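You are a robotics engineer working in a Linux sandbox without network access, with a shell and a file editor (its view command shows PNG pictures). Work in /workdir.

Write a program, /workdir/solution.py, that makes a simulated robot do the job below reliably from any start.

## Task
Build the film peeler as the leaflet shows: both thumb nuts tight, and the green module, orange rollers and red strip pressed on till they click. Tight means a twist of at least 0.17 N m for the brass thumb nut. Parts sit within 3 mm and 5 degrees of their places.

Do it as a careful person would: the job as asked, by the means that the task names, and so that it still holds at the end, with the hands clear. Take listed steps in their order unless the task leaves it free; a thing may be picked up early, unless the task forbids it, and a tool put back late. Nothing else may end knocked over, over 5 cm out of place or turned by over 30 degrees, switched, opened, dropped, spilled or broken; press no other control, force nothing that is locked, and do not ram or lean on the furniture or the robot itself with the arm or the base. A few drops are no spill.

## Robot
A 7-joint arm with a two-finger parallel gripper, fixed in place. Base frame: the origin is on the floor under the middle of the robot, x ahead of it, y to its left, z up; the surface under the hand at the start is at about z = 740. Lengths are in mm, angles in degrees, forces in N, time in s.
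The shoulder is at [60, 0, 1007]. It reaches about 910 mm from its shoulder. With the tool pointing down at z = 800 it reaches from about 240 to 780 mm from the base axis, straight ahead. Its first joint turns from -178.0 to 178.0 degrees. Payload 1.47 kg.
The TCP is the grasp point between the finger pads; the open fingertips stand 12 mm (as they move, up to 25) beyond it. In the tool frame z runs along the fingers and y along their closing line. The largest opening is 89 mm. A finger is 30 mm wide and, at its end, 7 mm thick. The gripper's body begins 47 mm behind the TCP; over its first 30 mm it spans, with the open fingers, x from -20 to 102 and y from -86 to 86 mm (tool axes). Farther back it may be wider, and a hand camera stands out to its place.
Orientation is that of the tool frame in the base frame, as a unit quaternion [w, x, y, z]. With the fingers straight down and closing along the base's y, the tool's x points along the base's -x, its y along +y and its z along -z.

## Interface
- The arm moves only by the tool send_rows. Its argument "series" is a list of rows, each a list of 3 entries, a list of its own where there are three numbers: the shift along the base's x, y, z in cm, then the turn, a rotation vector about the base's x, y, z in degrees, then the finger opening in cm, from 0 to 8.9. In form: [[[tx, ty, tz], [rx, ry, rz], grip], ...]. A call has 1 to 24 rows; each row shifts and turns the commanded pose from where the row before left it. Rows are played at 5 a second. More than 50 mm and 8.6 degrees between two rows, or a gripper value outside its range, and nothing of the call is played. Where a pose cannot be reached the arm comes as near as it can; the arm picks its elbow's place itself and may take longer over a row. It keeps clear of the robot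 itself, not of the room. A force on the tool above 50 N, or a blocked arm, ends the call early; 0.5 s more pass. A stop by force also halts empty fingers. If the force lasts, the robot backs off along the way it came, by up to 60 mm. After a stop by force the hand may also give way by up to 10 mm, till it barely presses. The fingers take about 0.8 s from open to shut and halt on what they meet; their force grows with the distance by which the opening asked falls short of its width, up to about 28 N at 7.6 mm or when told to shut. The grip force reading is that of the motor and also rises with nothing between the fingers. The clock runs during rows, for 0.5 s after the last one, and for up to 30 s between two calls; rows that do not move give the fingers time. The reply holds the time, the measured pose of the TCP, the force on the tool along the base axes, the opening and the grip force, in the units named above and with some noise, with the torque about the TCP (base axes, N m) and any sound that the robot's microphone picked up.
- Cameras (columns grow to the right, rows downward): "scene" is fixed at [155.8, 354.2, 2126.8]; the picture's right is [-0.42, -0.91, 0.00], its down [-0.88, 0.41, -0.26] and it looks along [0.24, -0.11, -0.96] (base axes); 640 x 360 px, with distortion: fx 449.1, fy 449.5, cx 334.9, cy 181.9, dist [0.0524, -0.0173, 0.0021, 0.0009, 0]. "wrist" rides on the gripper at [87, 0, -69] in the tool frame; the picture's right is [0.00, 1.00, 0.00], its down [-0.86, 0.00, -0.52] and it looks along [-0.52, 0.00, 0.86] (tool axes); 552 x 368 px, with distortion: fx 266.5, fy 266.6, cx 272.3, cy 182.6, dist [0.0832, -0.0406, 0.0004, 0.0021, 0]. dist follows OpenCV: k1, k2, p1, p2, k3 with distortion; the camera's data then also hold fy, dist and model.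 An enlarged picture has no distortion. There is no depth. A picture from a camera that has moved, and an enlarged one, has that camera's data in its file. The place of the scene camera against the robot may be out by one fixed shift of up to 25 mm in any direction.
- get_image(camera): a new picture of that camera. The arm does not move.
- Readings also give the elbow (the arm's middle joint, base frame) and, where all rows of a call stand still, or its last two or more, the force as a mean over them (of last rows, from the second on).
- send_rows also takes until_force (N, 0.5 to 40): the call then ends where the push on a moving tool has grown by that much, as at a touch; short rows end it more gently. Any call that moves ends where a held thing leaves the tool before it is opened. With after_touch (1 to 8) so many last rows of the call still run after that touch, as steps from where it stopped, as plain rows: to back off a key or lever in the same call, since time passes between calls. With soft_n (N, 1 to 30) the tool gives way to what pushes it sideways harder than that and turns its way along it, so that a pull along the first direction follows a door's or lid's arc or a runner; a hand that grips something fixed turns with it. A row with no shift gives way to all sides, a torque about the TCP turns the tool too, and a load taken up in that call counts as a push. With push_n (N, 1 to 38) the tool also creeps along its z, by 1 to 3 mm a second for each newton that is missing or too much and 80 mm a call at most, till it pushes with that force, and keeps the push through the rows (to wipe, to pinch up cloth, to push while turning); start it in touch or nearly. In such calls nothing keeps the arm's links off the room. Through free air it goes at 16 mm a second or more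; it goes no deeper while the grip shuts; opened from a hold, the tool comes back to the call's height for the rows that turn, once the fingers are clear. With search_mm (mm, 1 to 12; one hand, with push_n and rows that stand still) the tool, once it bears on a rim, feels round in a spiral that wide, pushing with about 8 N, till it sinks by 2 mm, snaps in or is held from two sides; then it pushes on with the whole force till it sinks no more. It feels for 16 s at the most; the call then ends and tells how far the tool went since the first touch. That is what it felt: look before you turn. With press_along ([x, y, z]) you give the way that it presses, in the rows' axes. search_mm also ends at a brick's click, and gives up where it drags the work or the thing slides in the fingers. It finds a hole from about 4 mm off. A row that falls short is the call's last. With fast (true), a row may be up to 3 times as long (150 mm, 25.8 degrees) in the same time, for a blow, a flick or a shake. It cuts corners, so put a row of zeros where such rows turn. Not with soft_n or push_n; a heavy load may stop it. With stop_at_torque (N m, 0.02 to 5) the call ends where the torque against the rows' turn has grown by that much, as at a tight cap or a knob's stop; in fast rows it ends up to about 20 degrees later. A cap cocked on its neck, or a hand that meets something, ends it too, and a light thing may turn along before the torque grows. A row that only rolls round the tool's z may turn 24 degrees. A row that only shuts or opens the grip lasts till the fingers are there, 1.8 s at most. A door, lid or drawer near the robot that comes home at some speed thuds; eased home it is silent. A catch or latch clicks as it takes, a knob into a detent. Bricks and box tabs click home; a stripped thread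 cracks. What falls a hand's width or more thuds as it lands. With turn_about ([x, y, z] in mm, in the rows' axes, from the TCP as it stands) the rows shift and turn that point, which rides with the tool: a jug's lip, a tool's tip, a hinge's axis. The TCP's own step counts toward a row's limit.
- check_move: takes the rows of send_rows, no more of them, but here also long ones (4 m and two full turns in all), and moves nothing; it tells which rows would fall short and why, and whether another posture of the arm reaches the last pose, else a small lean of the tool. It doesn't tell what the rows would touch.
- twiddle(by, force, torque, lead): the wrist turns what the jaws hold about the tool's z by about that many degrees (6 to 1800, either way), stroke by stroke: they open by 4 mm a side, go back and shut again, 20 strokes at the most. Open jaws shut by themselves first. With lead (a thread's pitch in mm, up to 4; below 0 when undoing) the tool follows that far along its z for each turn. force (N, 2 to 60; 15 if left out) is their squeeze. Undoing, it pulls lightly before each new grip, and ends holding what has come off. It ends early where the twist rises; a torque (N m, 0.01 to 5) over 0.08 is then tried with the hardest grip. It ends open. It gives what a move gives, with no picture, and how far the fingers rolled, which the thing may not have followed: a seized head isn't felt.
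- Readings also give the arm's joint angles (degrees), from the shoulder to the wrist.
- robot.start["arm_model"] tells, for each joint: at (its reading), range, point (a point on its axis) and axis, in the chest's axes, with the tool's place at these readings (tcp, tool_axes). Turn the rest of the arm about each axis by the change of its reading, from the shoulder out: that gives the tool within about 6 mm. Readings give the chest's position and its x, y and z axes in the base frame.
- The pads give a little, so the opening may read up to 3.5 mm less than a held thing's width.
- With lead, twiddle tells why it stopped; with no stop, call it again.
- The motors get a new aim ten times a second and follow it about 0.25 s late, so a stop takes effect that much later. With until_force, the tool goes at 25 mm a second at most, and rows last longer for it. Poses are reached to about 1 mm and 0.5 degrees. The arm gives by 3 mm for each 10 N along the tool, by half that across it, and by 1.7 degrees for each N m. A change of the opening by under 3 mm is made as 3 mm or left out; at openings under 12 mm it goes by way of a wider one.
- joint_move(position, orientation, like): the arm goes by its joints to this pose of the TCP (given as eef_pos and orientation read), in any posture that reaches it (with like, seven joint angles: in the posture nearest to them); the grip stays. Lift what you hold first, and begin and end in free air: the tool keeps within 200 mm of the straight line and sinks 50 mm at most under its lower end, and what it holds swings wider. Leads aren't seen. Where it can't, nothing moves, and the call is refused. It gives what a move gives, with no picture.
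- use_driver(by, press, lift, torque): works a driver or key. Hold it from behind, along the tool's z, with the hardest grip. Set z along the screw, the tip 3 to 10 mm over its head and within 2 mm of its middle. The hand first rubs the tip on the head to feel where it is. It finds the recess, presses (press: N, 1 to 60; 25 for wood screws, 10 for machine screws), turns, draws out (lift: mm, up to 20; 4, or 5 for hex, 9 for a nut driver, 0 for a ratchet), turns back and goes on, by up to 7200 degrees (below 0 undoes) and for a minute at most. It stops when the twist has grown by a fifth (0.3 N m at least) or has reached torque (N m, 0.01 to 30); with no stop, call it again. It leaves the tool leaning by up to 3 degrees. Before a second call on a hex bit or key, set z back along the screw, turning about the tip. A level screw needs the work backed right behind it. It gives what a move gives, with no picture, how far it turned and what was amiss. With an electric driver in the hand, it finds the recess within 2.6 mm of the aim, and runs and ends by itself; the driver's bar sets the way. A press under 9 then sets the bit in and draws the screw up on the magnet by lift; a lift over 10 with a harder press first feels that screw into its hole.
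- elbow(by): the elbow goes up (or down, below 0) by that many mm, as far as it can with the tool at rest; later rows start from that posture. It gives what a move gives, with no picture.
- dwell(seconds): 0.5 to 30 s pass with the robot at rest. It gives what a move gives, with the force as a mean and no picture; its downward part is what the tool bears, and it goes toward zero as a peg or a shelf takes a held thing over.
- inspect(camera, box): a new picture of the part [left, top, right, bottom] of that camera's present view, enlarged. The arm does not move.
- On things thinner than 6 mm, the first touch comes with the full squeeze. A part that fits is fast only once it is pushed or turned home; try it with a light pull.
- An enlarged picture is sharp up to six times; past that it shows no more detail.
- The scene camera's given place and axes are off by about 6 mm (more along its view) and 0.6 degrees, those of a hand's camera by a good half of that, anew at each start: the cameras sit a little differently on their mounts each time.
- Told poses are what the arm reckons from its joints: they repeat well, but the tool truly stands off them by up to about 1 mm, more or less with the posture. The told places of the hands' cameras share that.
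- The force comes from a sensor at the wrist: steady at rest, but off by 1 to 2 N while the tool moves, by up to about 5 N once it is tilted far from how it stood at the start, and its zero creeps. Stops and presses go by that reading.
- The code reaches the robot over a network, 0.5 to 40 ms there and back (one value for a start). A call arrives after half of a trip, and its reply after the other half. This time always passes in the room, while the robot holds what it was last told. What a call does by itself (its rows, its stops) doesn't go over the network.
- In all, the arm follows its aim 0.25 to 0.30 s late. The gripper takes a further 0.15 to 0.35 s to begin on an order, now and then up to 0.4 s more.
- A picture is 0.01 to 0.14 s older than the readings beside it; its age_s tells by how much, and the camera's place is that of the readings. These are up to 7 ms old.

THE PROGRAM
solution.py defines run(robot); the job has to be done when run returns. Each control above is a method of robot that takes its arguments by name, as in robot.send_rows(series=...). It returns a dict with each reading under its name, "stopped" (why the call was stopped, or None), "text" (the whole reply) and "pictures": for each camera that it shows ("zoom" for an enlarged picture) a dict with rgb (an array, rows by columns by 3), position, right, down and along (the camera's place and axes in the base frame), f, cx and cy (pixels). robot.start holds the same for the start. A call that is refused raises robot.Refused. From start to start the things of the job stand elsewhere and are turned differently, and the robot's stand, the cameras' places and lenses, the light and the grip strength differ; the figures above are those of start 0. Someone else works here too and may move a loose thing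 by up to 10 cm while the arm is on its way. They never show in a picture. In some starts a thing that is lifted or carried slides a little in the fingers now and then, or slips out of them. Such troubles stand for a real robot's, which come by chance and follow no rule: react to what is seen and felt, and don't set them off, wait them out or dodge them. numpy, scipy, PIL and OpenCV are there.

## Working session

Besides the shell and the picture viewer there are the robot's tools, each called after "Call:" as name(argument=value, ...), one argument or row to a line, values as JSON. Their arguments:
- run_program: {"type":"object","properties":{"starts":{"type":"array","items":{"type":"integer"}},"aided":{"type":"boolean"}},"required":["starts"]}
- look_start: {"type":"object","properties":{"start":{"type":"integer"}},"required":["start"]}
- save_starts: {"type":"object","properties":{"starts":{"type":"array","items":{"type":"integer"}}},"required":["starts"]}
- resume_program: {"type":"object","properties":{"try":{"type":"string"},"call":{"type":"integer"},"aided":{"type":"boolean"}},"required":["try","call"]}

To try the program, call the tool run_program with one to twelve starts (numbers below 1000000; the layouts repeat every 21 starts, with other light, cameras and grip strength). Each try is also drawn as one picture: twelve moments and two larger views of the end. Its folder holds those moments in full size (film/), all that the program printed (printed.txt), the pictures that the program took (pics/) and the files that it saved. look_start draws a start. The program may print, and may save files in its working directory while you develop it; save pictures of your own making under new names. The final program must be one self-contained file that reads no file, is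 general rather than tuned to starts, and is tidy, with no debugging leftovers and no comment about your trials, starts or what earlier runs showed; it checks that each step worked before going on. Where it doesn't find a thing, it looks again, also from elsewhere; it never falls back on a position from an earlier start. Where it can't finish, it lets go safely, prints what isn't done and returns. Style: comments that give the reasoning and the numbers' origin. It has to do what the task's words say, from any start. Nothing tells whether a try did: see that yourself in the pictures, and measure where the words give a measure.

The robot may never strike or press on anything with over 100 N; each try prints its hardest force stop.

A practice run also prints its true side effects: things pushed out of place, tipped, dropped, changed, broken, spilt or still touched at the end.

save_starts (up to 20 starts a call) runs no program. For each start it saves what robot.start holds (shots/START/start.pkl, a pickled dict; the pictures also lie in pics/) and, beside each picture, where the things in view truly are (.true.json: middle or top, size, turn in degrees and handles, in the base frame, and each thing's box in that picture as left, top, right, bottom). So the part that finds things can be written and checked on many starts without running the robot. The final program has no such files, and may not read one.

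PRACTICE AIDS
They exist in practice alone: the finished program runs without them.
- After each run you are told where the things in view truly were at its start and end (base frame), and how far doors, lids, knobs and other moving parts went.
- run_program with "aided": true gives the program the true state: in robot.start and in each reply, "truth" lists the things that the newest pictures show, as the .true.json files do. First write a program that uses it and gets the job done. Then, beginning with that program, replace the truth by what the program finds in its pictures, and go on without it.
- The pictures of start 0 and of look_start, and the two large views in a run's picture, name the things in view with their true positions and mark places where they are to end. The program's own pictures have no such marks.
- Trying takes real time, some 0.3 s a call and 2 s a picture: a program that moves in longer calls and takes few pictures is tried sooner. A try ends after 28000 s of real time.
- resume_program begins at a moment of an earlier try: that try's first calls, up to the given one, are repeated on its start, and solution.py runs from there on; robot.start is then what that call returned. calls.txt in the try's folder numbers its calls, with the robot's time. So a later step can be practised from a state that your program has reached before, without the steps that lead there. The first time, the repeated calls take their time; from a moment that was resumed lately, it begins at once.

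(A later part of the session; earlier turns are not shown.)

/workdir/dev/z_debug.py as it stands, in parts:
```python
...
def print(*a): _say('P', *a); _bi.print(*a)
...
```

Call:
run_program(
  starts=[20,21,24,26,28,29,31,32,41,46,55,69],
)

```text
start 20: the program ran to its end; ended at 982 s after 402 calls; force stops 0; side effects: none; picture: runs/017_start20/film.png
truly, at the start (base frame, mm): servo frame middle [458.0, 488.0, 752.0], turned -179.0 degrees; clamp bar middle [657.0, 471.0, 744.0], turned -86.0 degrees; blue servo middle [765.0, -150.0, 757.0], turned 142.0 degrees; black pinch roller middle [554.0, -174.0, 750.0], turned 126.0 degrees; blue servo middle [630.0, 35.0, 757.0], turned -85.0 degrees; black pinch roller middle [529.0, -119.0, 750.0], turned 173.0 degrees; blue servo middle [441.0, -132.0, 757.0], turned -18.0 degrees; black pinch roller middle [506.0, -67.0, 750.0], turned -122.0 degrees; blue servo middle [761.0, -226.0, 757.0], turned 2.0 degrees; black pinch roller middle [556.0, -69.0, 750.0], turned -174.0 degrees; brass thumb nut middle [605.0, 370.0, 747.0], turned -162.0 degrees; brass thumb nut middle [491.0, 321.0, 747.0], turned -162.0 degrees; orange drive roller middle [610.0, -51.0, 750.0], turned -2.0 degrees; orange drive roller middle [718.0, -1.0, 750.0], turned 21.0 degrees; orange drive roller middle [455.0, 85.0, 750.0], turned 31.0 degrees; orange drive roller middle [711.0, 90.0, 750.0], turned -90.0 degrees
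truly, at the end (base frame, mm): servo frame middle [570.0, 170.0, 768.0], turned -90.0 degrees; clamp bar middle [559.0, 170.0, 784.0], turned -90.0 degrees; blue servo middle [570.0, 152.0, 773.0], turned -90.0 degrees; black pinch roller middle [601.0, 115.0, 795.0], turned 149.0 degrees; blue servo middle [569.0, 225.0, 773.0], turned -90.0 degrees; black pinch roller middle [601.0, 151.0, 795.0], turned -165.0 degrees; blue servo middle [570.0, 189.0, 773.0], turned -90.0 degrees; black pinch roller middle [602.0, 189.0, 795.0], turned -113.0 degrees; blue servo middle [569.0, 115.0, 773.0], turned -90.0 degrees; black pinch roller middle [601.0, 225.0, 795.0], turned -163.0 degrees; brass thumb nut middle [559.0, 80.0, 795.0], turned -49.0 degrees; brass thumb nut middle [559.0, 260.0, 795.0], turned 103.0 degrees; orange drive roller middle [577.0, 115.0, 795.0], turned 7.0 degrees; orange drive roller middle [578.0, 152.0, 795.0], turned 45.0 degrees; orange drive roller middle [578.0, 189.0, 795.0], turned 22.0 degrees; orange drive roller middle [577.0, 225.0, 795.0], turned -97.0 degrees
Setback: the arm was stopped in row 18: the held thing left the tool.
The film peeler is built.

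start 21: the program ran to its end; ended at 1023 s after 439 calls; force stops 0; side effects: none; picture: runs/017_start21/film.png
truly, at the start (base frame, mm): servo frame middle [422.0, 535.0, 752.0], turned -129.0 degrees; clamp bar middle [629.0, 497.0, 744.0], turned -74.0 degrees; blue servo middle [720.0, 229.0, 757.0], turned -69.0 degrees; black pinch roller middle [707.0, 61.0, 750.0], turned 150.0 degrees; blue servo middle [712.0, -44.0, 757.0], turned 73.0 degrees; black pinch roller middle [539.0, 45.0, 750.0], turned -130.0 degrees; blue servo middle [346.0, 89.0, 757.0], turned 51.0 degrees; black pinch roller middle [380.0, 213.0, 750.0], turned 133.0 degrees; blue servo middle [668.0, -2.0, 757.0], turned -103.0 degrees; black pinch roller middle [703.0, 110.0, 750.0], turned -103.0 degrees; brass thumb nut middle [685.0, 345.0, 747.0], turned 33.0 degrees; brass thumb nut middle [726.0, 461.0, 747.0], turned 7.0 degrees; orange drive roller middle [697.0, -146.0, 750.0], turned -162.0 degrees; orange drive roller middle [620.0, 55.0, 750.0], turned -133.0 degrees; orange drive roller middle [495.0, -87.0, 750.0], turned 37.0 degrees; orange drive roller middle [307.0, -81.0, 750.0], turned -50.0 degrees
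truly, at the end (base frame, mm): servo frame middle [520.0, 220.0, 768.0], turned -90.0 degrees; clamp bar middle [510.0, 220.0, 784.0], turned -90.0 degrees; blue servo middle [521.0, 201.0, 773.0], turned -90.0 degrees; black pinch roller middle [552.0, 165.0, 795.0], turned 158.0 degrees; blue servo middle [520.0, 165.0, 773.0], turned -90.0 degrees; black pinch roller middle [552.0, 239.0, 795.0], turned -140.0 degrees; blue servo middle [521.0, 275.0, 773.0], turned -90.0 degrees; black pinch roller middle [553.0, 275.0, 795.0], turned 87.0 degrees; blue servo middle [521.0, 239.0, 773.0], turned -90.0 degrees; black pinch roller middle [553.0, 202.0, 795.0], turned -111.0 degrees; brass thumb nut middle [510.0, 310.0, 795.0], turned -54.0 degrees; brass thumb nut middle [510.0, 130.0, 795.0], turned -33.0 degrees; orange drive roller middle [528.0, 166.0, 795.0], turned -129.0 degrees; orange drive roller middle [529.0, 275.0, 795.0], turned -138.0 degrees; orange drive roller middle [529.0, 239.0, 795.0], turned 46.0 degrees; orange drive roller middle [529.0, 201.0, 795.0], turned -41.0 degrees
Setback: the arm was stopped in row 21: the held thing left the tool.
Setback: the fingers shut to 0.0 mm at the green module.
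The film peeler is built.

start 24: the program ran to its end; ended at 985 s after 403 calls; force stops 0; side effects: none; picture: runs/017_start24/film.png
truly, at the start (base frame, mm): servo frame middle [492.0, 389.0, 752.0], turned -90.0 degrees; clamp bar middle [657.0, 457.0, 744.0], turned -88.0 degrees; blue servo middle [582.0, 329.0, 757.0], turned -95.0 degrees; black pinch roller middle [714.0, -124.0, 750.0], turned 154.0 degrees; blue servo middle [641.0, -38.0, 757.0], turned -143.0 degrees; black pinch roller middle [694.0, -11.0, 750.0], turned 131.0 degrees; blue servo middle [579.0, -70.0, 757.0], turned 39.0 degrees; black pinch roller middle [630.0, -197.0, 750.0], turned -155.0 degrees; blue servo middle [788.0, -122.0, 757.0], turned 3.0 degrees; black pinch roller middle [482.0, -248.0, 750.0], turned 24.0 degrees; brass thumb nut middle [706.0, 552.0, 747.0], turned -81.0 degrees; brass thumb nut middle [702.0, 493.0, 747.0], turned 165.0 degrees; orange drive roller middle [450.0, 92.0, 750.0], turned 178.0 degrees; orange drive roller middle [513.0, 32.0, 750.0], turned 38.0 degrees; orange drive roller middle [361.0, -39.0, 750.0], turned 39.0 degrees; orange drive roller middle [631.0, -122.0, 750.0], turned -41.0 degrees
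truly, at the end (base frame, mm): servo frame middle [570.0, 170.0, 768.0], turned -90.0 degrees; clamp bar middle [560.0, 170.0, 784.0], turned -90.0 degrees; blue servo middle [571.0, 225.0, 773.0], turned -90.0 degrees; black pinch roller middle [603.0, 188.0, 795.0], turned 167.0 degrees; blue servo middle [571.0, 188.0, 773.0], turned -90.0 degrees; black pinch roller middle [602.0, 225.0, 795.0], turned 136.0 degrees; blue servo middle [570.0, 151.0, 773.0], turned -91.0 degrees; black pinch roller middle [602.0, 152.0, 795.0], turned 161.0 degrees; blue servo middle [571.0, 114.0, 773.0], turned -89.0 degrees; black pinch roller middle [603.0, 115.0, 795.0], turned 16.0 degrees; brass thumb nut middle [560.0, 80.0, 795.0], turned -77.0 degrees; brass thumb nut middle [560.0, 260.0, 795.0], turned 104.0 degrees; orange drive roller middle [579.0, 188.0, 795.0], turned 169.0 degrees; orange drive roller middle [578.0, 225.0, 795.0], turned 33.0 degrees; orange drive roller middle [579.0, 114.0, 795.0], turned 43.0 degrees; orange drive roller middle [578.0, 151.0, 795.0], turned -32.0 degrees
Setback: the fingers shut to 0.0 mm at the green module.
The film peeler is built.

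start 26: the program ran to its end; ended at 956 s after 381 calls; force stops 0; side effects: none; picture: runs/017_start26/film.png
truly, at the start (base frame, mm): servo frame middle [391.0, 352.0, 752.0], turned -9.0 degrees; clamp bar middle [541.0, 460.0, 744.0], turned -8.0 degrees; blue servo middle [702.0, -38.0, 757.0], turned 34.0 degrees; black pinch roller middle [621.0, -90.0, 750.0], turned -68.0 degrees; blue servo middle [581.0, -4.0, 757.0], turned 18.0 degrees; black pinch roller middle [417.0, -132.0, 750.0], turned 85.0 degrees; blue servo middle [639.0, -150.0, 757.0], turned -158.0 degrees; black pinch roller middle [663.0, 37.0, 750.0], turned -33.0 degrees; blue servo middle [731.0, -175.0, 757.0], turned -81.0 degrees; black pinch roller middle [582.0, -171.0, 750.0], turned -70.0 degrees; brass thumb nut middle [654.0, 378.0, 747.0], turned -179.0 degrees; brass thumb nut middle [762.0, 430.0, 747.0], turned -41.0 degrees; orange drive roller middle [445.0, 97.0, 750.0], turned -41.0 degrees; orange drive roller middle [697.0, 116.0, 750.0], turned -73.0 degrees; orange drive roller middle [355.0, 10.0, 750.0], turned -139.0 degrees; orange drive roller middle [467.0, -184.0, 750.0], turned 51.0 degrees
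truly, at the end (base frame, mm): servo frame middle [520.0, 171.0, 768.0], turned -90.0 degrees; clamp bar middle [510.0, 170.0, 784.0], turned 90.0 degrees; blue servo middle [520.0, 189.0, 773.0], turned -90.0 degrees; black pinch roller middle [552.0, 189.0, 795.0], turned -60.0 degrees; blue servo middle [520.0, 226.0, 773.0], turned -90.0 degrees; black pinch roller middle [552.0, 152.0, 795.0], turned 97.0 degrees; blue servo middle [521.0, 152.0, 773.0], turned -90.0 degrees; black pinch roller middle [552.0, 226.0, 795.0], turned -41.0 degrees; blue servo middle [520.0, 116.0, 773.0], turned -90.0 degrees; black pinch roller middle [552.0, 116.0, 795.0], turned -57.0 degrees; brass thumb nut middle [510.0, 260.0, 795.0], turned 95.0 degrees; brass thumb nut middle [509.0, 80.0, 795.0], turned -72.0 degrees; orange drive roller middle [528.0, 226.0, 795.0], turned -53.0 degrees; orange drive roller middle [528.0, 189.0, 795.0], turned -112.0 degrees; orange drive roller middle [528.0, 152.0, 795.0], turned -137.0 degrees; orange drive roller middle [528.0, 116.0, 795.0], turned 75.0 degrees
Setback: the fingers shut to 0.0 mm at the servo.
The film peeler is built.

start 28: the program ran to its end; ended at 986 s after 403 calls; force stops 0; side effects: none; picture: runs/017_start28/film.png
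truly, at the start (base frame, mm): servo frame middle [369.0, 422.0, 752.0], turned -178.0 degrees; clamp bar middle [594.0, 432.0, 744.0], turned -94.0 degrees; blue servo middle [656.0, -36.0, 757.0], turned 68.0 degrees; black pinch roller middle [588.0, -38.0, 750.0], turned 140.0 degrees; blue servo middle [675.0, 105.0, 757.0], turned -20.0 degrees; black pinch roller middle [619.0, -157.0, 750.0], turned 46.0 degrees; blue servo middle [408.0, 164.0, 757.0], turned 173.0 degrees; black pinch roller middle [715.0, -195.0, 750.0], turned -60.0 degrees; blue servo middle [383.0, -167.0, 757.0], turned 113.0 degrees; black pinch roller middle [497.0, -79.0, 750.0], turned -112.0 degrees; brass thumb nut middle [726.0, 455.0, 747.0], turned -69.0 degrees; brass thumb nut middle [703.0, 392.0, 747.0], turned 66.0 degrees; orange drive roller middle [510.0, -172.0, 750.0], turned 151.0 degrees; orange drive roller middle [666.0, -108.0, 750.0], turned -55.0 degrees; orange drive roller middle [608.0, -107.0, 750.0], turned -124.0 degrees; orange drive roller middle [358.0, 40.0, 750.0], turned 96.0 degrees
truly, at the end (base frame, mm): servo frame middle [520.0, 170.0, 768.0], turned -90.0 degrees; clamp bar middle [509.0, 170.0, 784.0], turned -90.0 degrees; blue servo middle [521.0, 152.0, 773.0], turned -90.0 degrees; black pinch roller middle [553.0, 225.0, 795.0], turned 141.0 degrees; blue servo middle [521.0, 188.0, 773.0], turned -90.0 degrees; black pinch roller middle [553.0, 152.0, 795.0], turned 64.0 degrees; blue servo middle [520.0, 225.0, 773.0], turned -90.0 degrees; black pinch roller middle [552.0, 115.0, 795.0], turned -23.0 degrees; blue servo middle [520.0, 115.0, 773.0], turned -90.0 degrees; black pinch roller middle [552.0, 189.0, 795.0],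 turned -141.0 degrees; brass thumb nut middle [510.0, 80.0, 795.0], turned -117.0 degrees; brass thumb nut middle [510.0, 260.0, 795.0], turned -14.0 degrees; orange drive roller middle [528.0, 115.0, 795.0], turned 170.0 degrees; orange drive roller middle [529.0, 152.0, 795.0], turned -45.0 degrees; orange drive roller middle [529.0, 188.0, 795.0], turned -118.0 degrees; orange drive roller middle [528.0, 225.0, 795.0], turned 93.0 degrees
Setback: the arm was stopped in row 12: the held thing left the tool.
The film peeler is built.

start 29: the program ran to its end; ended at 1046 s after 441 calls; force stops 0; side effects: none; picture: runs/017_start29/film.png
truly, at the start (base frame, mm): servo frame middle [410.0, 342.0, 752.0], turned 180.0 degrees; clamp bar middle [536.0, 554.0, 744.0], turned -35.0 degrees; blue servo middle [387.0, 66.0, 757.0], turned 19.0 degrees; black pinch roller middle [681.0, 389.0, 750.0], turned -132.0 degrees; blue servo middle [702.0, 62.0, 757.0], turned -22.0 degrees; black pinch roller middle [628.0, -15.0, 750.0], turned -171.0 degrees; blue servo middle [403.0, -57.0, 757.0], turned 98.0 degrees; black pinch roller middle [563.0, -8.0, 750.0], turned 102.0 degrees; blue servo middle [724.0, -168.0, 757.0], turned -92.0 degrees; black pinch roller middle [604.0, -116.0, 750.0], turned 74.0 degrees; brass thumb nut middle [700.0, 500.0, 747.0], turned -68.0 degrees; brass thumb nut middle [616.0, 372.0, 747.0], turned -59.0 degrees; orange drive roller middle [381.0, -141.0, 750.0], turned -159.0 degrees; orange drive roller middle [621.0, -68.0, 750.0], turned 2.0 degrees; orange drive roller middle [675.0, -168.0, 750.0], turned -23.0 degrees; orange drive roller middle [522.0, -223.0, 750.0], turned 39.0 degrees
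truly, at the end (base frame, mm): servo frame middle [520.0, 170.0, 768.0], turned -90.0 degrees; clamp bar middle [509.0, 171.0, 784.0], turned 90.0 degrees; blue servo middle [520.0, 189.0, 773.0], turned -91.0 degrees; black pinch roller middle [551.0, 115.0, 795.0], turned -164.0 degrees; blue servo middle [520.0, 225.0, 773.0], turned -90.0 degrees; black pinch roller middle [552.0, 188.0, 795.0], turned -175.0 degrees; blue servo middle [520.0, 116.0, 773.0], turned -91.0 degrees; black pinch roller middle [552.0, 225.0, 795.0], turned 109.0 degrees; blue servo middle [520.0, 152.0, 773.0], turned -91.0 degrees; black pinch roller middle [551.0, 152.0, 795.0], turned 89.0 degrees; brass thumb nut middle [508.0, 80.0, 795.0], turned -134.0 degrees; brass thumb nut middle [510.0, 260.0, 795.0], turned -157.0 degrees; orange drive roller middle [528.0, 189.0, 795.0], turned -135.0 degrees; orange drive roller middle [528.0, 225.0, 795.0], turned 7.0 degrees; orange drive roller middle [528.0, 152.0, 795.0], turned -3.0 degrees; orange drive roller middle [528.0, 115.0, 795.0], turned -45.0 degrees
Setback: the fingers shut to 0.0 mm at the servo.
Setback: the arm was stopped in row 3: the held thing left the tool.
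The film peeler is built.

start 31: the program ran to its end; ended at 1057 s after 428 calls; force stops 0; side effects: none; picture: runs/017_start31/film.png
truly, at the start (base frame, mm): servo frame middle [694.0, 281.0, 752.0], turned -60.0 degrees; clamp bar middle [559.0, 106.0, 744.0], turned -108.0 degrees; blue servo middle [566.0, -367.0, 757.0], turned 29.0 degrees; black pinch roller middle [634.0, 26.0, 750.0], turned 25.0 degrees; blue servo middle [413.0, -418.0, 757.0], turned 84.0 degrees; black pinch roller middle [646.0, -202.0, 750.0], turned 73.0 degrees; blue servo middle [366.0, -311.0, 757.0], turned -111.0 degrees; black pinch roller middle [709.0, -504.0, 750.0], turned 142.0 degrees; blue servo middle [596.0, -464.0, 757.0], turned 137.0 degrees; black pinch roller middle [410.0, -519.0, 750.0], turned -75.0 degrees; brass thumb nut middle [667.0, 143.0, 747.0], turned -23.0 degrees; brass thumb nut middle [488.0, 286.0, 747.0], turned 133.0 degrees; orange drive roller middle [554.0, -267.0, 750.0], turned -22.0 degrees; orange drive roller middle [511.0, -463.0, 750.0], turned 123.0 degrees; orange drive roller middle [655.0, -421.0, 750.0], turned -129.0 degrees; orange drive roller middle [433.0, -350.0, 750.0], turned -158.0 degrees
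truly, at the end (base frame, mm): servo frame middle [519.0, -130.0, 768.0], turned -90.0 degrees; clamp bar middle [509.0, -130.0, 784.0], turned 90.0 degrees; blue servo middle [519.0, -75.0, 773.0], turned -90.0 degrees; black pinch roller middle [552.0, -112.0, 795.0], turned 18.0 degrees; blue servo middle [519.0, -148.0, 773.0], turned -90.0 degrees; black pinch roller middle [551.0, -75.0, 795.0], turned 92.0 degrees; blue servo middle [520.0, -111.0, 773.0], turned -90.0 degrees; black pinch roller middle [552.0, -185.0, 795.0], turned -138.0 degrees; blue servo middle [520.0, -185.0, 773.0], turned -91.0 degrees; black pinch roller middle [552.0, -148.0, 795.0], turned -5.0 degrees; brass thumb nut middle [508.0, -40.0, 795.0], turned -85.0 degrees; brass thumb nut middle [510.0, -220.0, 795.0], turned 51.0 degrees; orange drive roller middle [527.0, -75.0, 795.0], turned 54.0 degrees; orange drive roller middle [527.0, -148.0, 795.0], turned 164.0 degrees; orange drive roller middle [528.0, -185.0, 795.0], turned -86.0 degrees; orange drive roller middle [527.0, -111.0, 795.0], turned -109.0 degrees
Setback: the fingers shut to 0.0 mm at the frame.
Setback: the arm was stopped in row 9: the held thing left the tool.
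The film peeler is built.

start 32: the program ran to its end; ended at 974 s after 396 calls; force stops 0; side effects: none; picture: runs/017_start32/film.png
truly, at the start (base frame, mm): servo frame middle [783.0, 344.0, 752.0], turned -173.0 degrees; clamp bar middle [458.0, 208.0, 744.0], turned -20.0 degrees; blue servo middle [380.0, -282.0, 757.0], turned -71.0 degrees; black pinch roller middle [396.0, -71.0, 750.0], turned -2.0 degrees; blue servo middle [475.0, -214.0, 757.0], turned 75.0 degrees; black pinch roller middle [591.0, -257.0, 750.0], turned 99.0 degrees; blue servo middle [642.0, -275.0, 757.0], turned 178.0 degrees; black pinch roller middle [381.0, -348.0, 750.0], turned 3.0 degrees; blue servo middle [566.0, -425.0, 757.0], turned -13.0 degrees; black pinch roller middle [462.0, -267.0, 750.0], turned -78.0 degrees; brass thumb nut middle [610.0, 252.0, 747.0], turned -95.0 degrees; brass thumb nut middle [704.0, 100.0, 747.0], turned -51.0 degrees; orange drive roller middle [838.0, -286.0, 750.0], turned -6.0 degrees; orange drive roller middle [636.0, -203.0, 750.0], turned 109.0 degrees; orange drive roller middle [703.0, -192.0, 750.0], turned 111.0 degrees; orange drive roller middle [554.0, -191.0, 750.0], turned -137.0 degrees
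truly, at the end (base frame, mm): servo frame middle [520.0, -30.0, 768.0], turned -90.0 degrees; clamp bar middle [509.0, -30.0, 784.0], turned -90.0 degrees; blue servo middle [520.0, -12.0, 773.0], turned -90.0 degrees; black pinch roller middle [552.0, 25.0, 795.0], turned 11.0 degrees; blue servo middle [520.0, -49.0, 773.0], turned -89.0 degrees; black pinch roller middle [552.0, -12.0, 795.0], turned 129.0 degrees; blue servo middle [519.0, 25.0, 773.0], turned -90.0 degrees; black pinch roller middle [552.0, -85.0, 795.0], turned 64.0 degrees; blue servo middle [520.0, -86.0, 773.0], turned -90.0 degrees; black pinch roller middle [552.0, -49.0, 795.0], turned -46.0 degrees; brass thumb nut middle [510.0, -120.0, 795.0], turned -172.0 degrees; brass thumb nut middle [509.0, 60.0, 795.0], turned -175.0 degrees; orange drive roller middle [528.0, -86.0, 795.0], turned 39.0 degrees; orange drive roller middle [528.0, -12.0, 795.0], turned 131.0 degrees; orange drive roller middle [528.0, -49.0, 795.0], turned 136.0 degrees; orange drive roller middle [527.0, 25.0, 795.0], turned -111.0 degrees
The film peeler is built.

start 41: the program ran to its end; ended at 990 s after 408 calls; force stops 0; side effects: none; picture: runs/017_start41/film.png
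truly, at the start (base frame, mm): servo frame middle [458.0, 488.0, 752.0], turned -179.0 degrees; clamp bar middle [657.0, 471.0, 744.0], turned -86.0 degrees; blue servo middle [765.0, -150.0, 757.0], turned 142.0 degrees; black pinch roller middle [554.0, -174.0, 750.0], turned 126.0 degrees; blue servo middle [630.0, 35.0, 757.0], turned -85.0 degrees; black pinch roller middle [529.0, -119.0, 750.0], turned 173.0 degrees; blue servo middle [441.0, -132.0, 757.0], turned -18.0 degrees; black pinch roller middle [506.0, -67.0, 750.0], turned -122.0 degrees; blue servo middle [761.0, -226.0, 757.0], turned 2.0 degrees; black pinch roller middle [556.0, -69.0, 750.0], turned -174.0 degrees; brass thumb nut middle [605.0, 370.0, 747.0], turned -162.0 degrees; brass thumb nut middle [491.0, 321.0, 747.0], turned -162.0 degrees; orange drive roller middle [610.0, -51.0, 750.0], turned -2.0 degrees; orange drive roller middle [718.0, -1.0, 750.0], turned 21.0 degrees; orange drive roller middle [455.0, 85.0, 750.0], turned 31.0 degrees; orange drive roller middle [711.0, 90.0, 750.0], turned -90.0 degrees
truly, at the end (base frame, mm): servo frame middle [570.0, 170.0, 768.0], turned -90.0 degrees; clamp bar middle [559.0, 170.0, 784.0], turned -90.0 degrees; blue servo middle [570.0, 152.0, 773.0], turned -90.0 degrees; black pinch roller middle [602.0, 115.0, 795.0], turned 149.0 degrees; blue servo middle [570.0, 225.0, 773.0], turned -90.0 degrees; black pinch roller middle [602.0, 152.0, 795.0], turned -166.0 degrees; blue servo middle [571.0, 189.0, 773.0], turned -90.0 degrees; black pinch roller middle [602.0, 189.0, 795.0], turned -116.0 degrees; blue servo middle [570.0, 115.0, 773.0], turned -91.0 degrees; black pinch roller middle [603.0, 225.0, 795.0],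 turned -169.0 degrees; brass thumb nut middle [560.0, 260.0, 795.0], turned 104.0 degrees; brass thumb nut middle [559.0, 80.0, 795.0], turned 118.0 degrees; orange drive roller middle [578.0, 115.0, 795.0], turned 6.0 degrees; orange drive roller middle [578.0, 152.0, 795.0], turned 43.0 degrees; orange drive roller middle [579.0, 189.0, 795.0], turned 24.0 degrees; orange drive roller middle [578.0, 225.0, 795.0], turned -97.0 degrees
Setback: the fingers shut to 0.0 mm at the thumb nut.
The film peeler is built.

start 46: the program ran to its end; ended at 1007 s after 415 calls; force stops 0; side effects: none; picture: runs/017_start46/film.png
truly, at the start (base frame, mm): servo frame middle [507.0, 416.0, 752.0], turned 82.0 degrees; clamp bar middle [772.0, 468.0, 744.0], turned -25.0 degrees; blue servo middle [583.0, -178.0, 757.0], turned -109.0 degrees; black pinch roller middle [428.0, -161.0, 750.0], turned 94.0 degrees; blue servo middle [607.0, 10.0, 757.0], turned -78.0 degrees; black pinch roller middle [776.0, -187.0, 750.0], turned 16.0 degrees; blue servo middle [469.0, 7.0, 757.0], turned 179.0 degrees; black pinch roller middle [479.0, 104.0, 750.0], turned 173.0 degrees; blue servo middle [698.0, -123.0, 757.0], turned -149.0 degrees; black pinch roller middle [691.0, -181.0, 750.0], turned 28.0 degrees; brass thumb nut middle [622.0, 576.0, 747.0], turned 80.0 degrees; brass thumb nut middle [470.0, 209.0, 747.0], turned 109.0 degrees; orange drive roller middle [698.0, 16.0, 750.0], turned 159.0 degrees; orange drive roller middle [581.0, -103.0, 750.0], turned -101.0 degrees; orange drive roller middle [886.0, -86.0, 750.0], turned 180.0 degrees; orange drive roller middle [769.0, -80.0, 750.0], turned -163.0 degrees
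truly, at the end (base frame, mm): servo frame middle [570.0, 170.0, 768.0], turned -90.0 degrees; clamp bar middle [559.0, 170.0, 784.0], turned 90.0 degrees; blue servo middle [570.0, 115.0, 773.0], turned -91.0 degrees; black pinch roller middle [602.0, 152.0, 795.0], turned 123.0 degrees; blue servo middle [570.0, 226.0, 773.0], turned -91.0 degrees; black pinch roller middle [602.0, 115.0, 795.0], turned 32.0 degrees; blue servo middle [570.0, 189.0, 773.0], turned -90.0 degrees; black pinch roller middle [602.0, 225.0, 795.0], turned 156.0 degrees; blue servo middle [570.0, 152.0, 773.0], turned -91.0 degrees; black pinch roller middle [602.0, 189.0, 795.0], turned 41.0 degrees; brass thumb nut middle [560.0, 80.0, 795.0], turned 46.0 degrees; brass thumb nut middle [560.0, 260.0, 795.0], turned 22.0 degrees; orange drive roller middle [578.0, 226.0, 795.0], turned 164.0 degrees; orange drive roller middle [578.0, 189.0, 795.0], turned -91.0 degrees; orange drive roller middle [578.0, 115.0, 795.0], turned -135.0 degrees; orange drive roller middle [578.0, 152.0, 795.0], turned -153.0 degrees
The film peeler is built.

start 55: the program ran to its end; ended at 1030 s after 407 calls; force stops 0; side effects: none; picture: runs/017_start55/film.png
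truly, at the start (base frame, mm): servo frame middle [709.0, 421.0, 752.0], turned -137.0 degrees; clamp bar middle [513.0, 396.0, 744.0], turned -69.0 degrees; blue servo middle [518.0, 96.0, 757.0], turned -51.0 degrees; black pinch roller middle [743.0, 31.0, 750.0], turned 160.0 degrees; blue servo middle [733.0, -166.0, 757.0], turned 24.0 degrees; black pinch roller middle [680.0, -231.0, 750.0], turned 96.0 degrees; blue servo middle [729.0, -29.0, 757.0], turned -41.0 degrees; black pinch roller middle [722.0, -108.0, 750.0], turned -30.0 degrees; blue servo middle [590.0, -78.0, 757.0], turned -92.0 degrees; black pinch roller middle [546.0, -171.0, 750.0], turned -90.0 degrees; brass thumb nut middle [446.0, 208.0, 747.0], turned -48.0 degrees; brass thumb nut middle [631.0, 553.0, 747.0], turned -155.0 degrees; orange drive roller middle [666.0, -151.0, 750.0], turned 175.0 degrees; orange drive roller middle [487.0, -121.0, 750.0], turned -145.0 degrees; orange drive roller middle [456.0, 73.0, 750.0], turned -152.0 degrees; orange drive roller middle [488.0, 1.0, 750.0], turned -27.0 degrees
truly, at the end (base frame, mm): servo frame middle [620.0, 170.0, 768.0], turned -90.0 degrees; clamp bar middle [610.0, 170.0, 784.0], turned -90.0 degrees; blue servo middle [620.0, 225.0, 773.0], turned -90.0 degrees; black pinch roller middle [652.0, 225.0, 795.0], turned 157.0 degrees; blue servo middle [620.0, 116.0, 773.0], turned -91.0 degrees; black pinch roller middle [652.0, 115.0, 795.0], turned 21.0 degrees; blue servo middle [620.0, 189.0, 773.0], turned -90.0 degrees; black pinch roller middle [652.0, 189.0, 795.0], turned -23.0 degrees; blue servo middle [620.0, 152.0, 773.0], turned -90.0 degrees; black pinch roller middle [652.0, 152.0, 795.0],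 turned -65.0 degrees; brass thumb nut middle [610.0, 260.0, 795.0], turned -132.0 degrees; brass thumb nut middle [609.0, 80.0, 795.0], turned 129.0 degrees; orange drive roller middle [628.0, 115.0, 795.0], turned -168.0 degrees; orange drive roller middle [628.0, 152.0, 795.0], turned -136.0 degrees; orange drive roller middle [628.0, 225.0, 795.0], turned -164.0 degrees; orange drive roller middle [628.0, 189.0, 795.0], turned -27.0 degrees
Setback: the fingers shut to 0.0 mm at the orange roller.
The film peeler is built.

start 69: the program ran to its end; ended at 957 s after 387 calls; force stops 0; side effects: none; picture: runs/017_start69/film.png
truly, at the start (base frame, mm): servo frame middle [515.0, 527.0, 752.0], turned -88.0 degrees; clamp bar middle [591.0, 659.0, 744.0], turned 89.0 degrees; blue servo middle [415.0, 3.0, 757.0], turned -111.0 degrees; black pinch roller middle [535.0, -117.0, 750.0], turned -50.0 degrees; blue servo middle [399.0, 204.0, 757.0], turned 167.0 degrees; black pinch roller middle [580.0, 16.0, 750.0], turned -110.0 degrees; blue servo middle [394.0, 119.0, 757.0], turned 64.0 degrees; black pinch roller middle [689.0, -55.0, 750.0], turned 96.0 degrees; blue servo middle [636.0, 107.0, 757.0], turned -111.0 degrees; black pinch roller middle [481.0, 19.0, 750.0], turned 164.0 degrees; brass thumb nut middle [366.0, 499.0, 747.0], turned 76.0 degrees; brass thumb nut middle [323.0, 444.0, 747.0], turned 101.0 degrees; orange drive roller middle [470.0, 93.0, 750.0], turned -50.0 degrees; orange drive roller middle [521.0, 120.0, 750.0], turned -172.0 degrees; orange drive roller middle [621.0, -42.0, 750.0], turned -93.0 degrees; orange drive roller middle [758.0, -110.0, 750.0], turned 129.0 degrees
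truly, at the end (base frame, mm): servo frame middle [520.0, 271.0, 768.0], turned -90.0 degrees; clamp bar middle [509.0, 270.0, 784.0], turned 90.0 degrees; blue servo middle [521.0, 215.0, 773.0], turned -90.0 degrees; black pinch roller middle [553.0, 215.0, 795.0], turned -96.0 degrees; blue servo middle [520.0, 325.0, 773.0], turned -90.0 degrees; black pinch roller middle [552.0, 325.0, 795.0], turned -118.0 degrees; blue servo middle [521.0, 252.0, 773.0], turned -90.0 degrees; black pinch roller middle [552.0, 252.0, 795.0], turned 101.0 degrees; blue servo middle [520.0, 289.0, 773.0], turned -90.0 degrees; black pinch roller middle [552.0, 288.0, 795.0], turned 160.0 degrees; brass thumb nut middle [510.0, 180.0, 795.0], turned -18.0 degrees; brass thumb nut middle [510.0, 360.0, 795.0], turned -12.0 degrees; orange drive roller middle [528.0, 289.0, 795.0], turned -63.0 degrees; orange drive roller middle [528.0, 325.0, 795.0], turned 133.0 degrees; orange drive roller middle [529.0, 252.0, 795.0], turned -92.0 degrees; orange drive roller middle [529.0, 215.0, 795.0], turned 121.0 degrees
Setback: the arm was stopped in row 5: the held thing left the tool.
The film peeler is built.
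```

```bash
cd /workdir; ls runs/017_start20 runs/017_start20/film; ls runs/017_start20/pics | tail -6; python3 -c "
from PIL import Image; print(Image.open('runs/017_start20/film.png').size)"; cat runs/017_start*/printed.txt | sort | sed 's/row [0-9]*/row N/' | uniq -c; grep -h -i "snap\|heard" runs/017_start20/calls.txt | head
```

```text
runs/017_start20:
calls.txt
film
film.png
pics
printed.txt
solution.py

runs/017_start20/film:
00_0s.png
01_26s.png
02_51s.png
03_95s.png
04_122s.png
05_159s.png
06_210s.png
07_261s.png
08_332s.png
09_624s.png
10_812s.png
11_982s.png
435_zoom.json
435_zoom.png
441_wrist.json
441_wrist.png
442_zoom.json
442_zoom.png
(1280, 1000)
      6 Setback: the arm was stopped in row N: the held thing left the tool.
      1 Setback: the fingers shut to 0.0 mm at the frame.
      2 Setback: the fingers shut to 0.0 mm at the green module.
      1 Setback: the fingers shut to 0.0 mm at the orange roller.
      2 Setback: the fingers shut to 0.0 mm at the servo.
      1 Setback: the fingers shut to 0.0 mm at the thumb nut.
     12 The film peeler is built.
```

View /workdir/runs/017_start20/film.png

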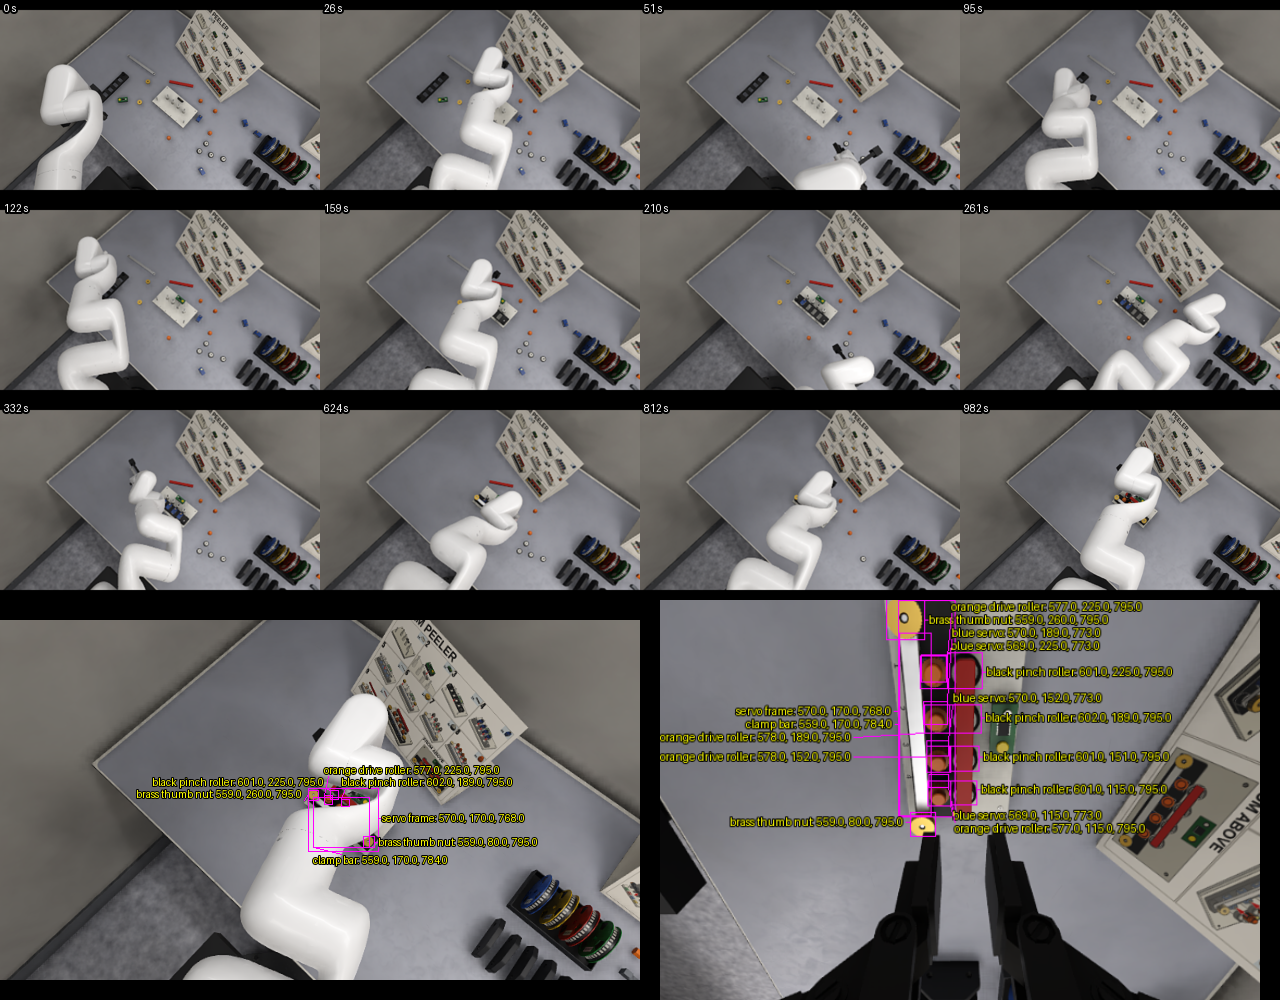

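```bash
cd /workdir && python3 - <<'E'
import cv2,numpy as np
ims=[]
for s in (21,24,26,28,29,31,32,41,46,55,69):
    im=cv2.imread(f'runs/017_start{s}/film.png')[600:880,820:1100]; im=cv2.resize(im,None,fx=1.4,fy=1.4,interpolation=cv2.INTER_CUBIC)
    cv2.putText(im,str(s),(4,385),0,0.8,(0,0,255),2); ims.append(im)
ims.append(np.zeros_like(ims[0]))
cv2.imwrite('pics/s.png',np.vstack([np.hstack(ims[i:i+4]) for i in (0,4,8)]))
E
cmp solution.py runs/017_start20/solution.py && echo same file
```

```text
same file
```

View /workdir/pics/s.png

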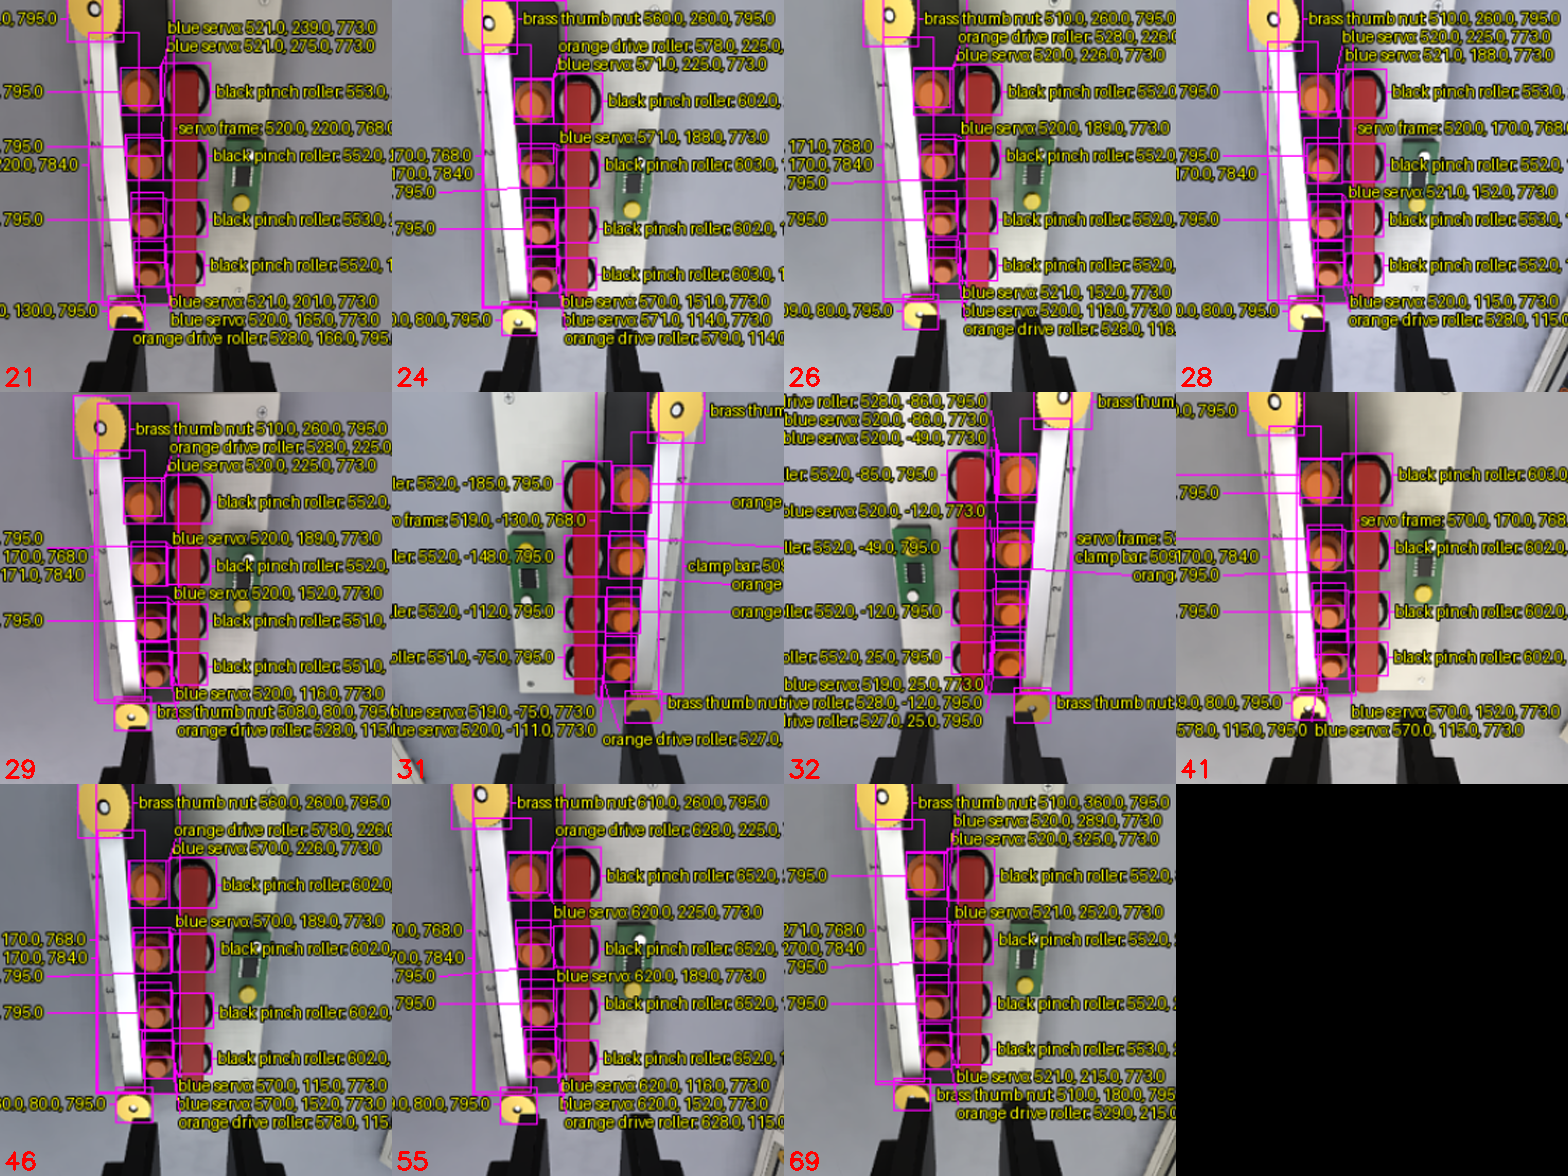

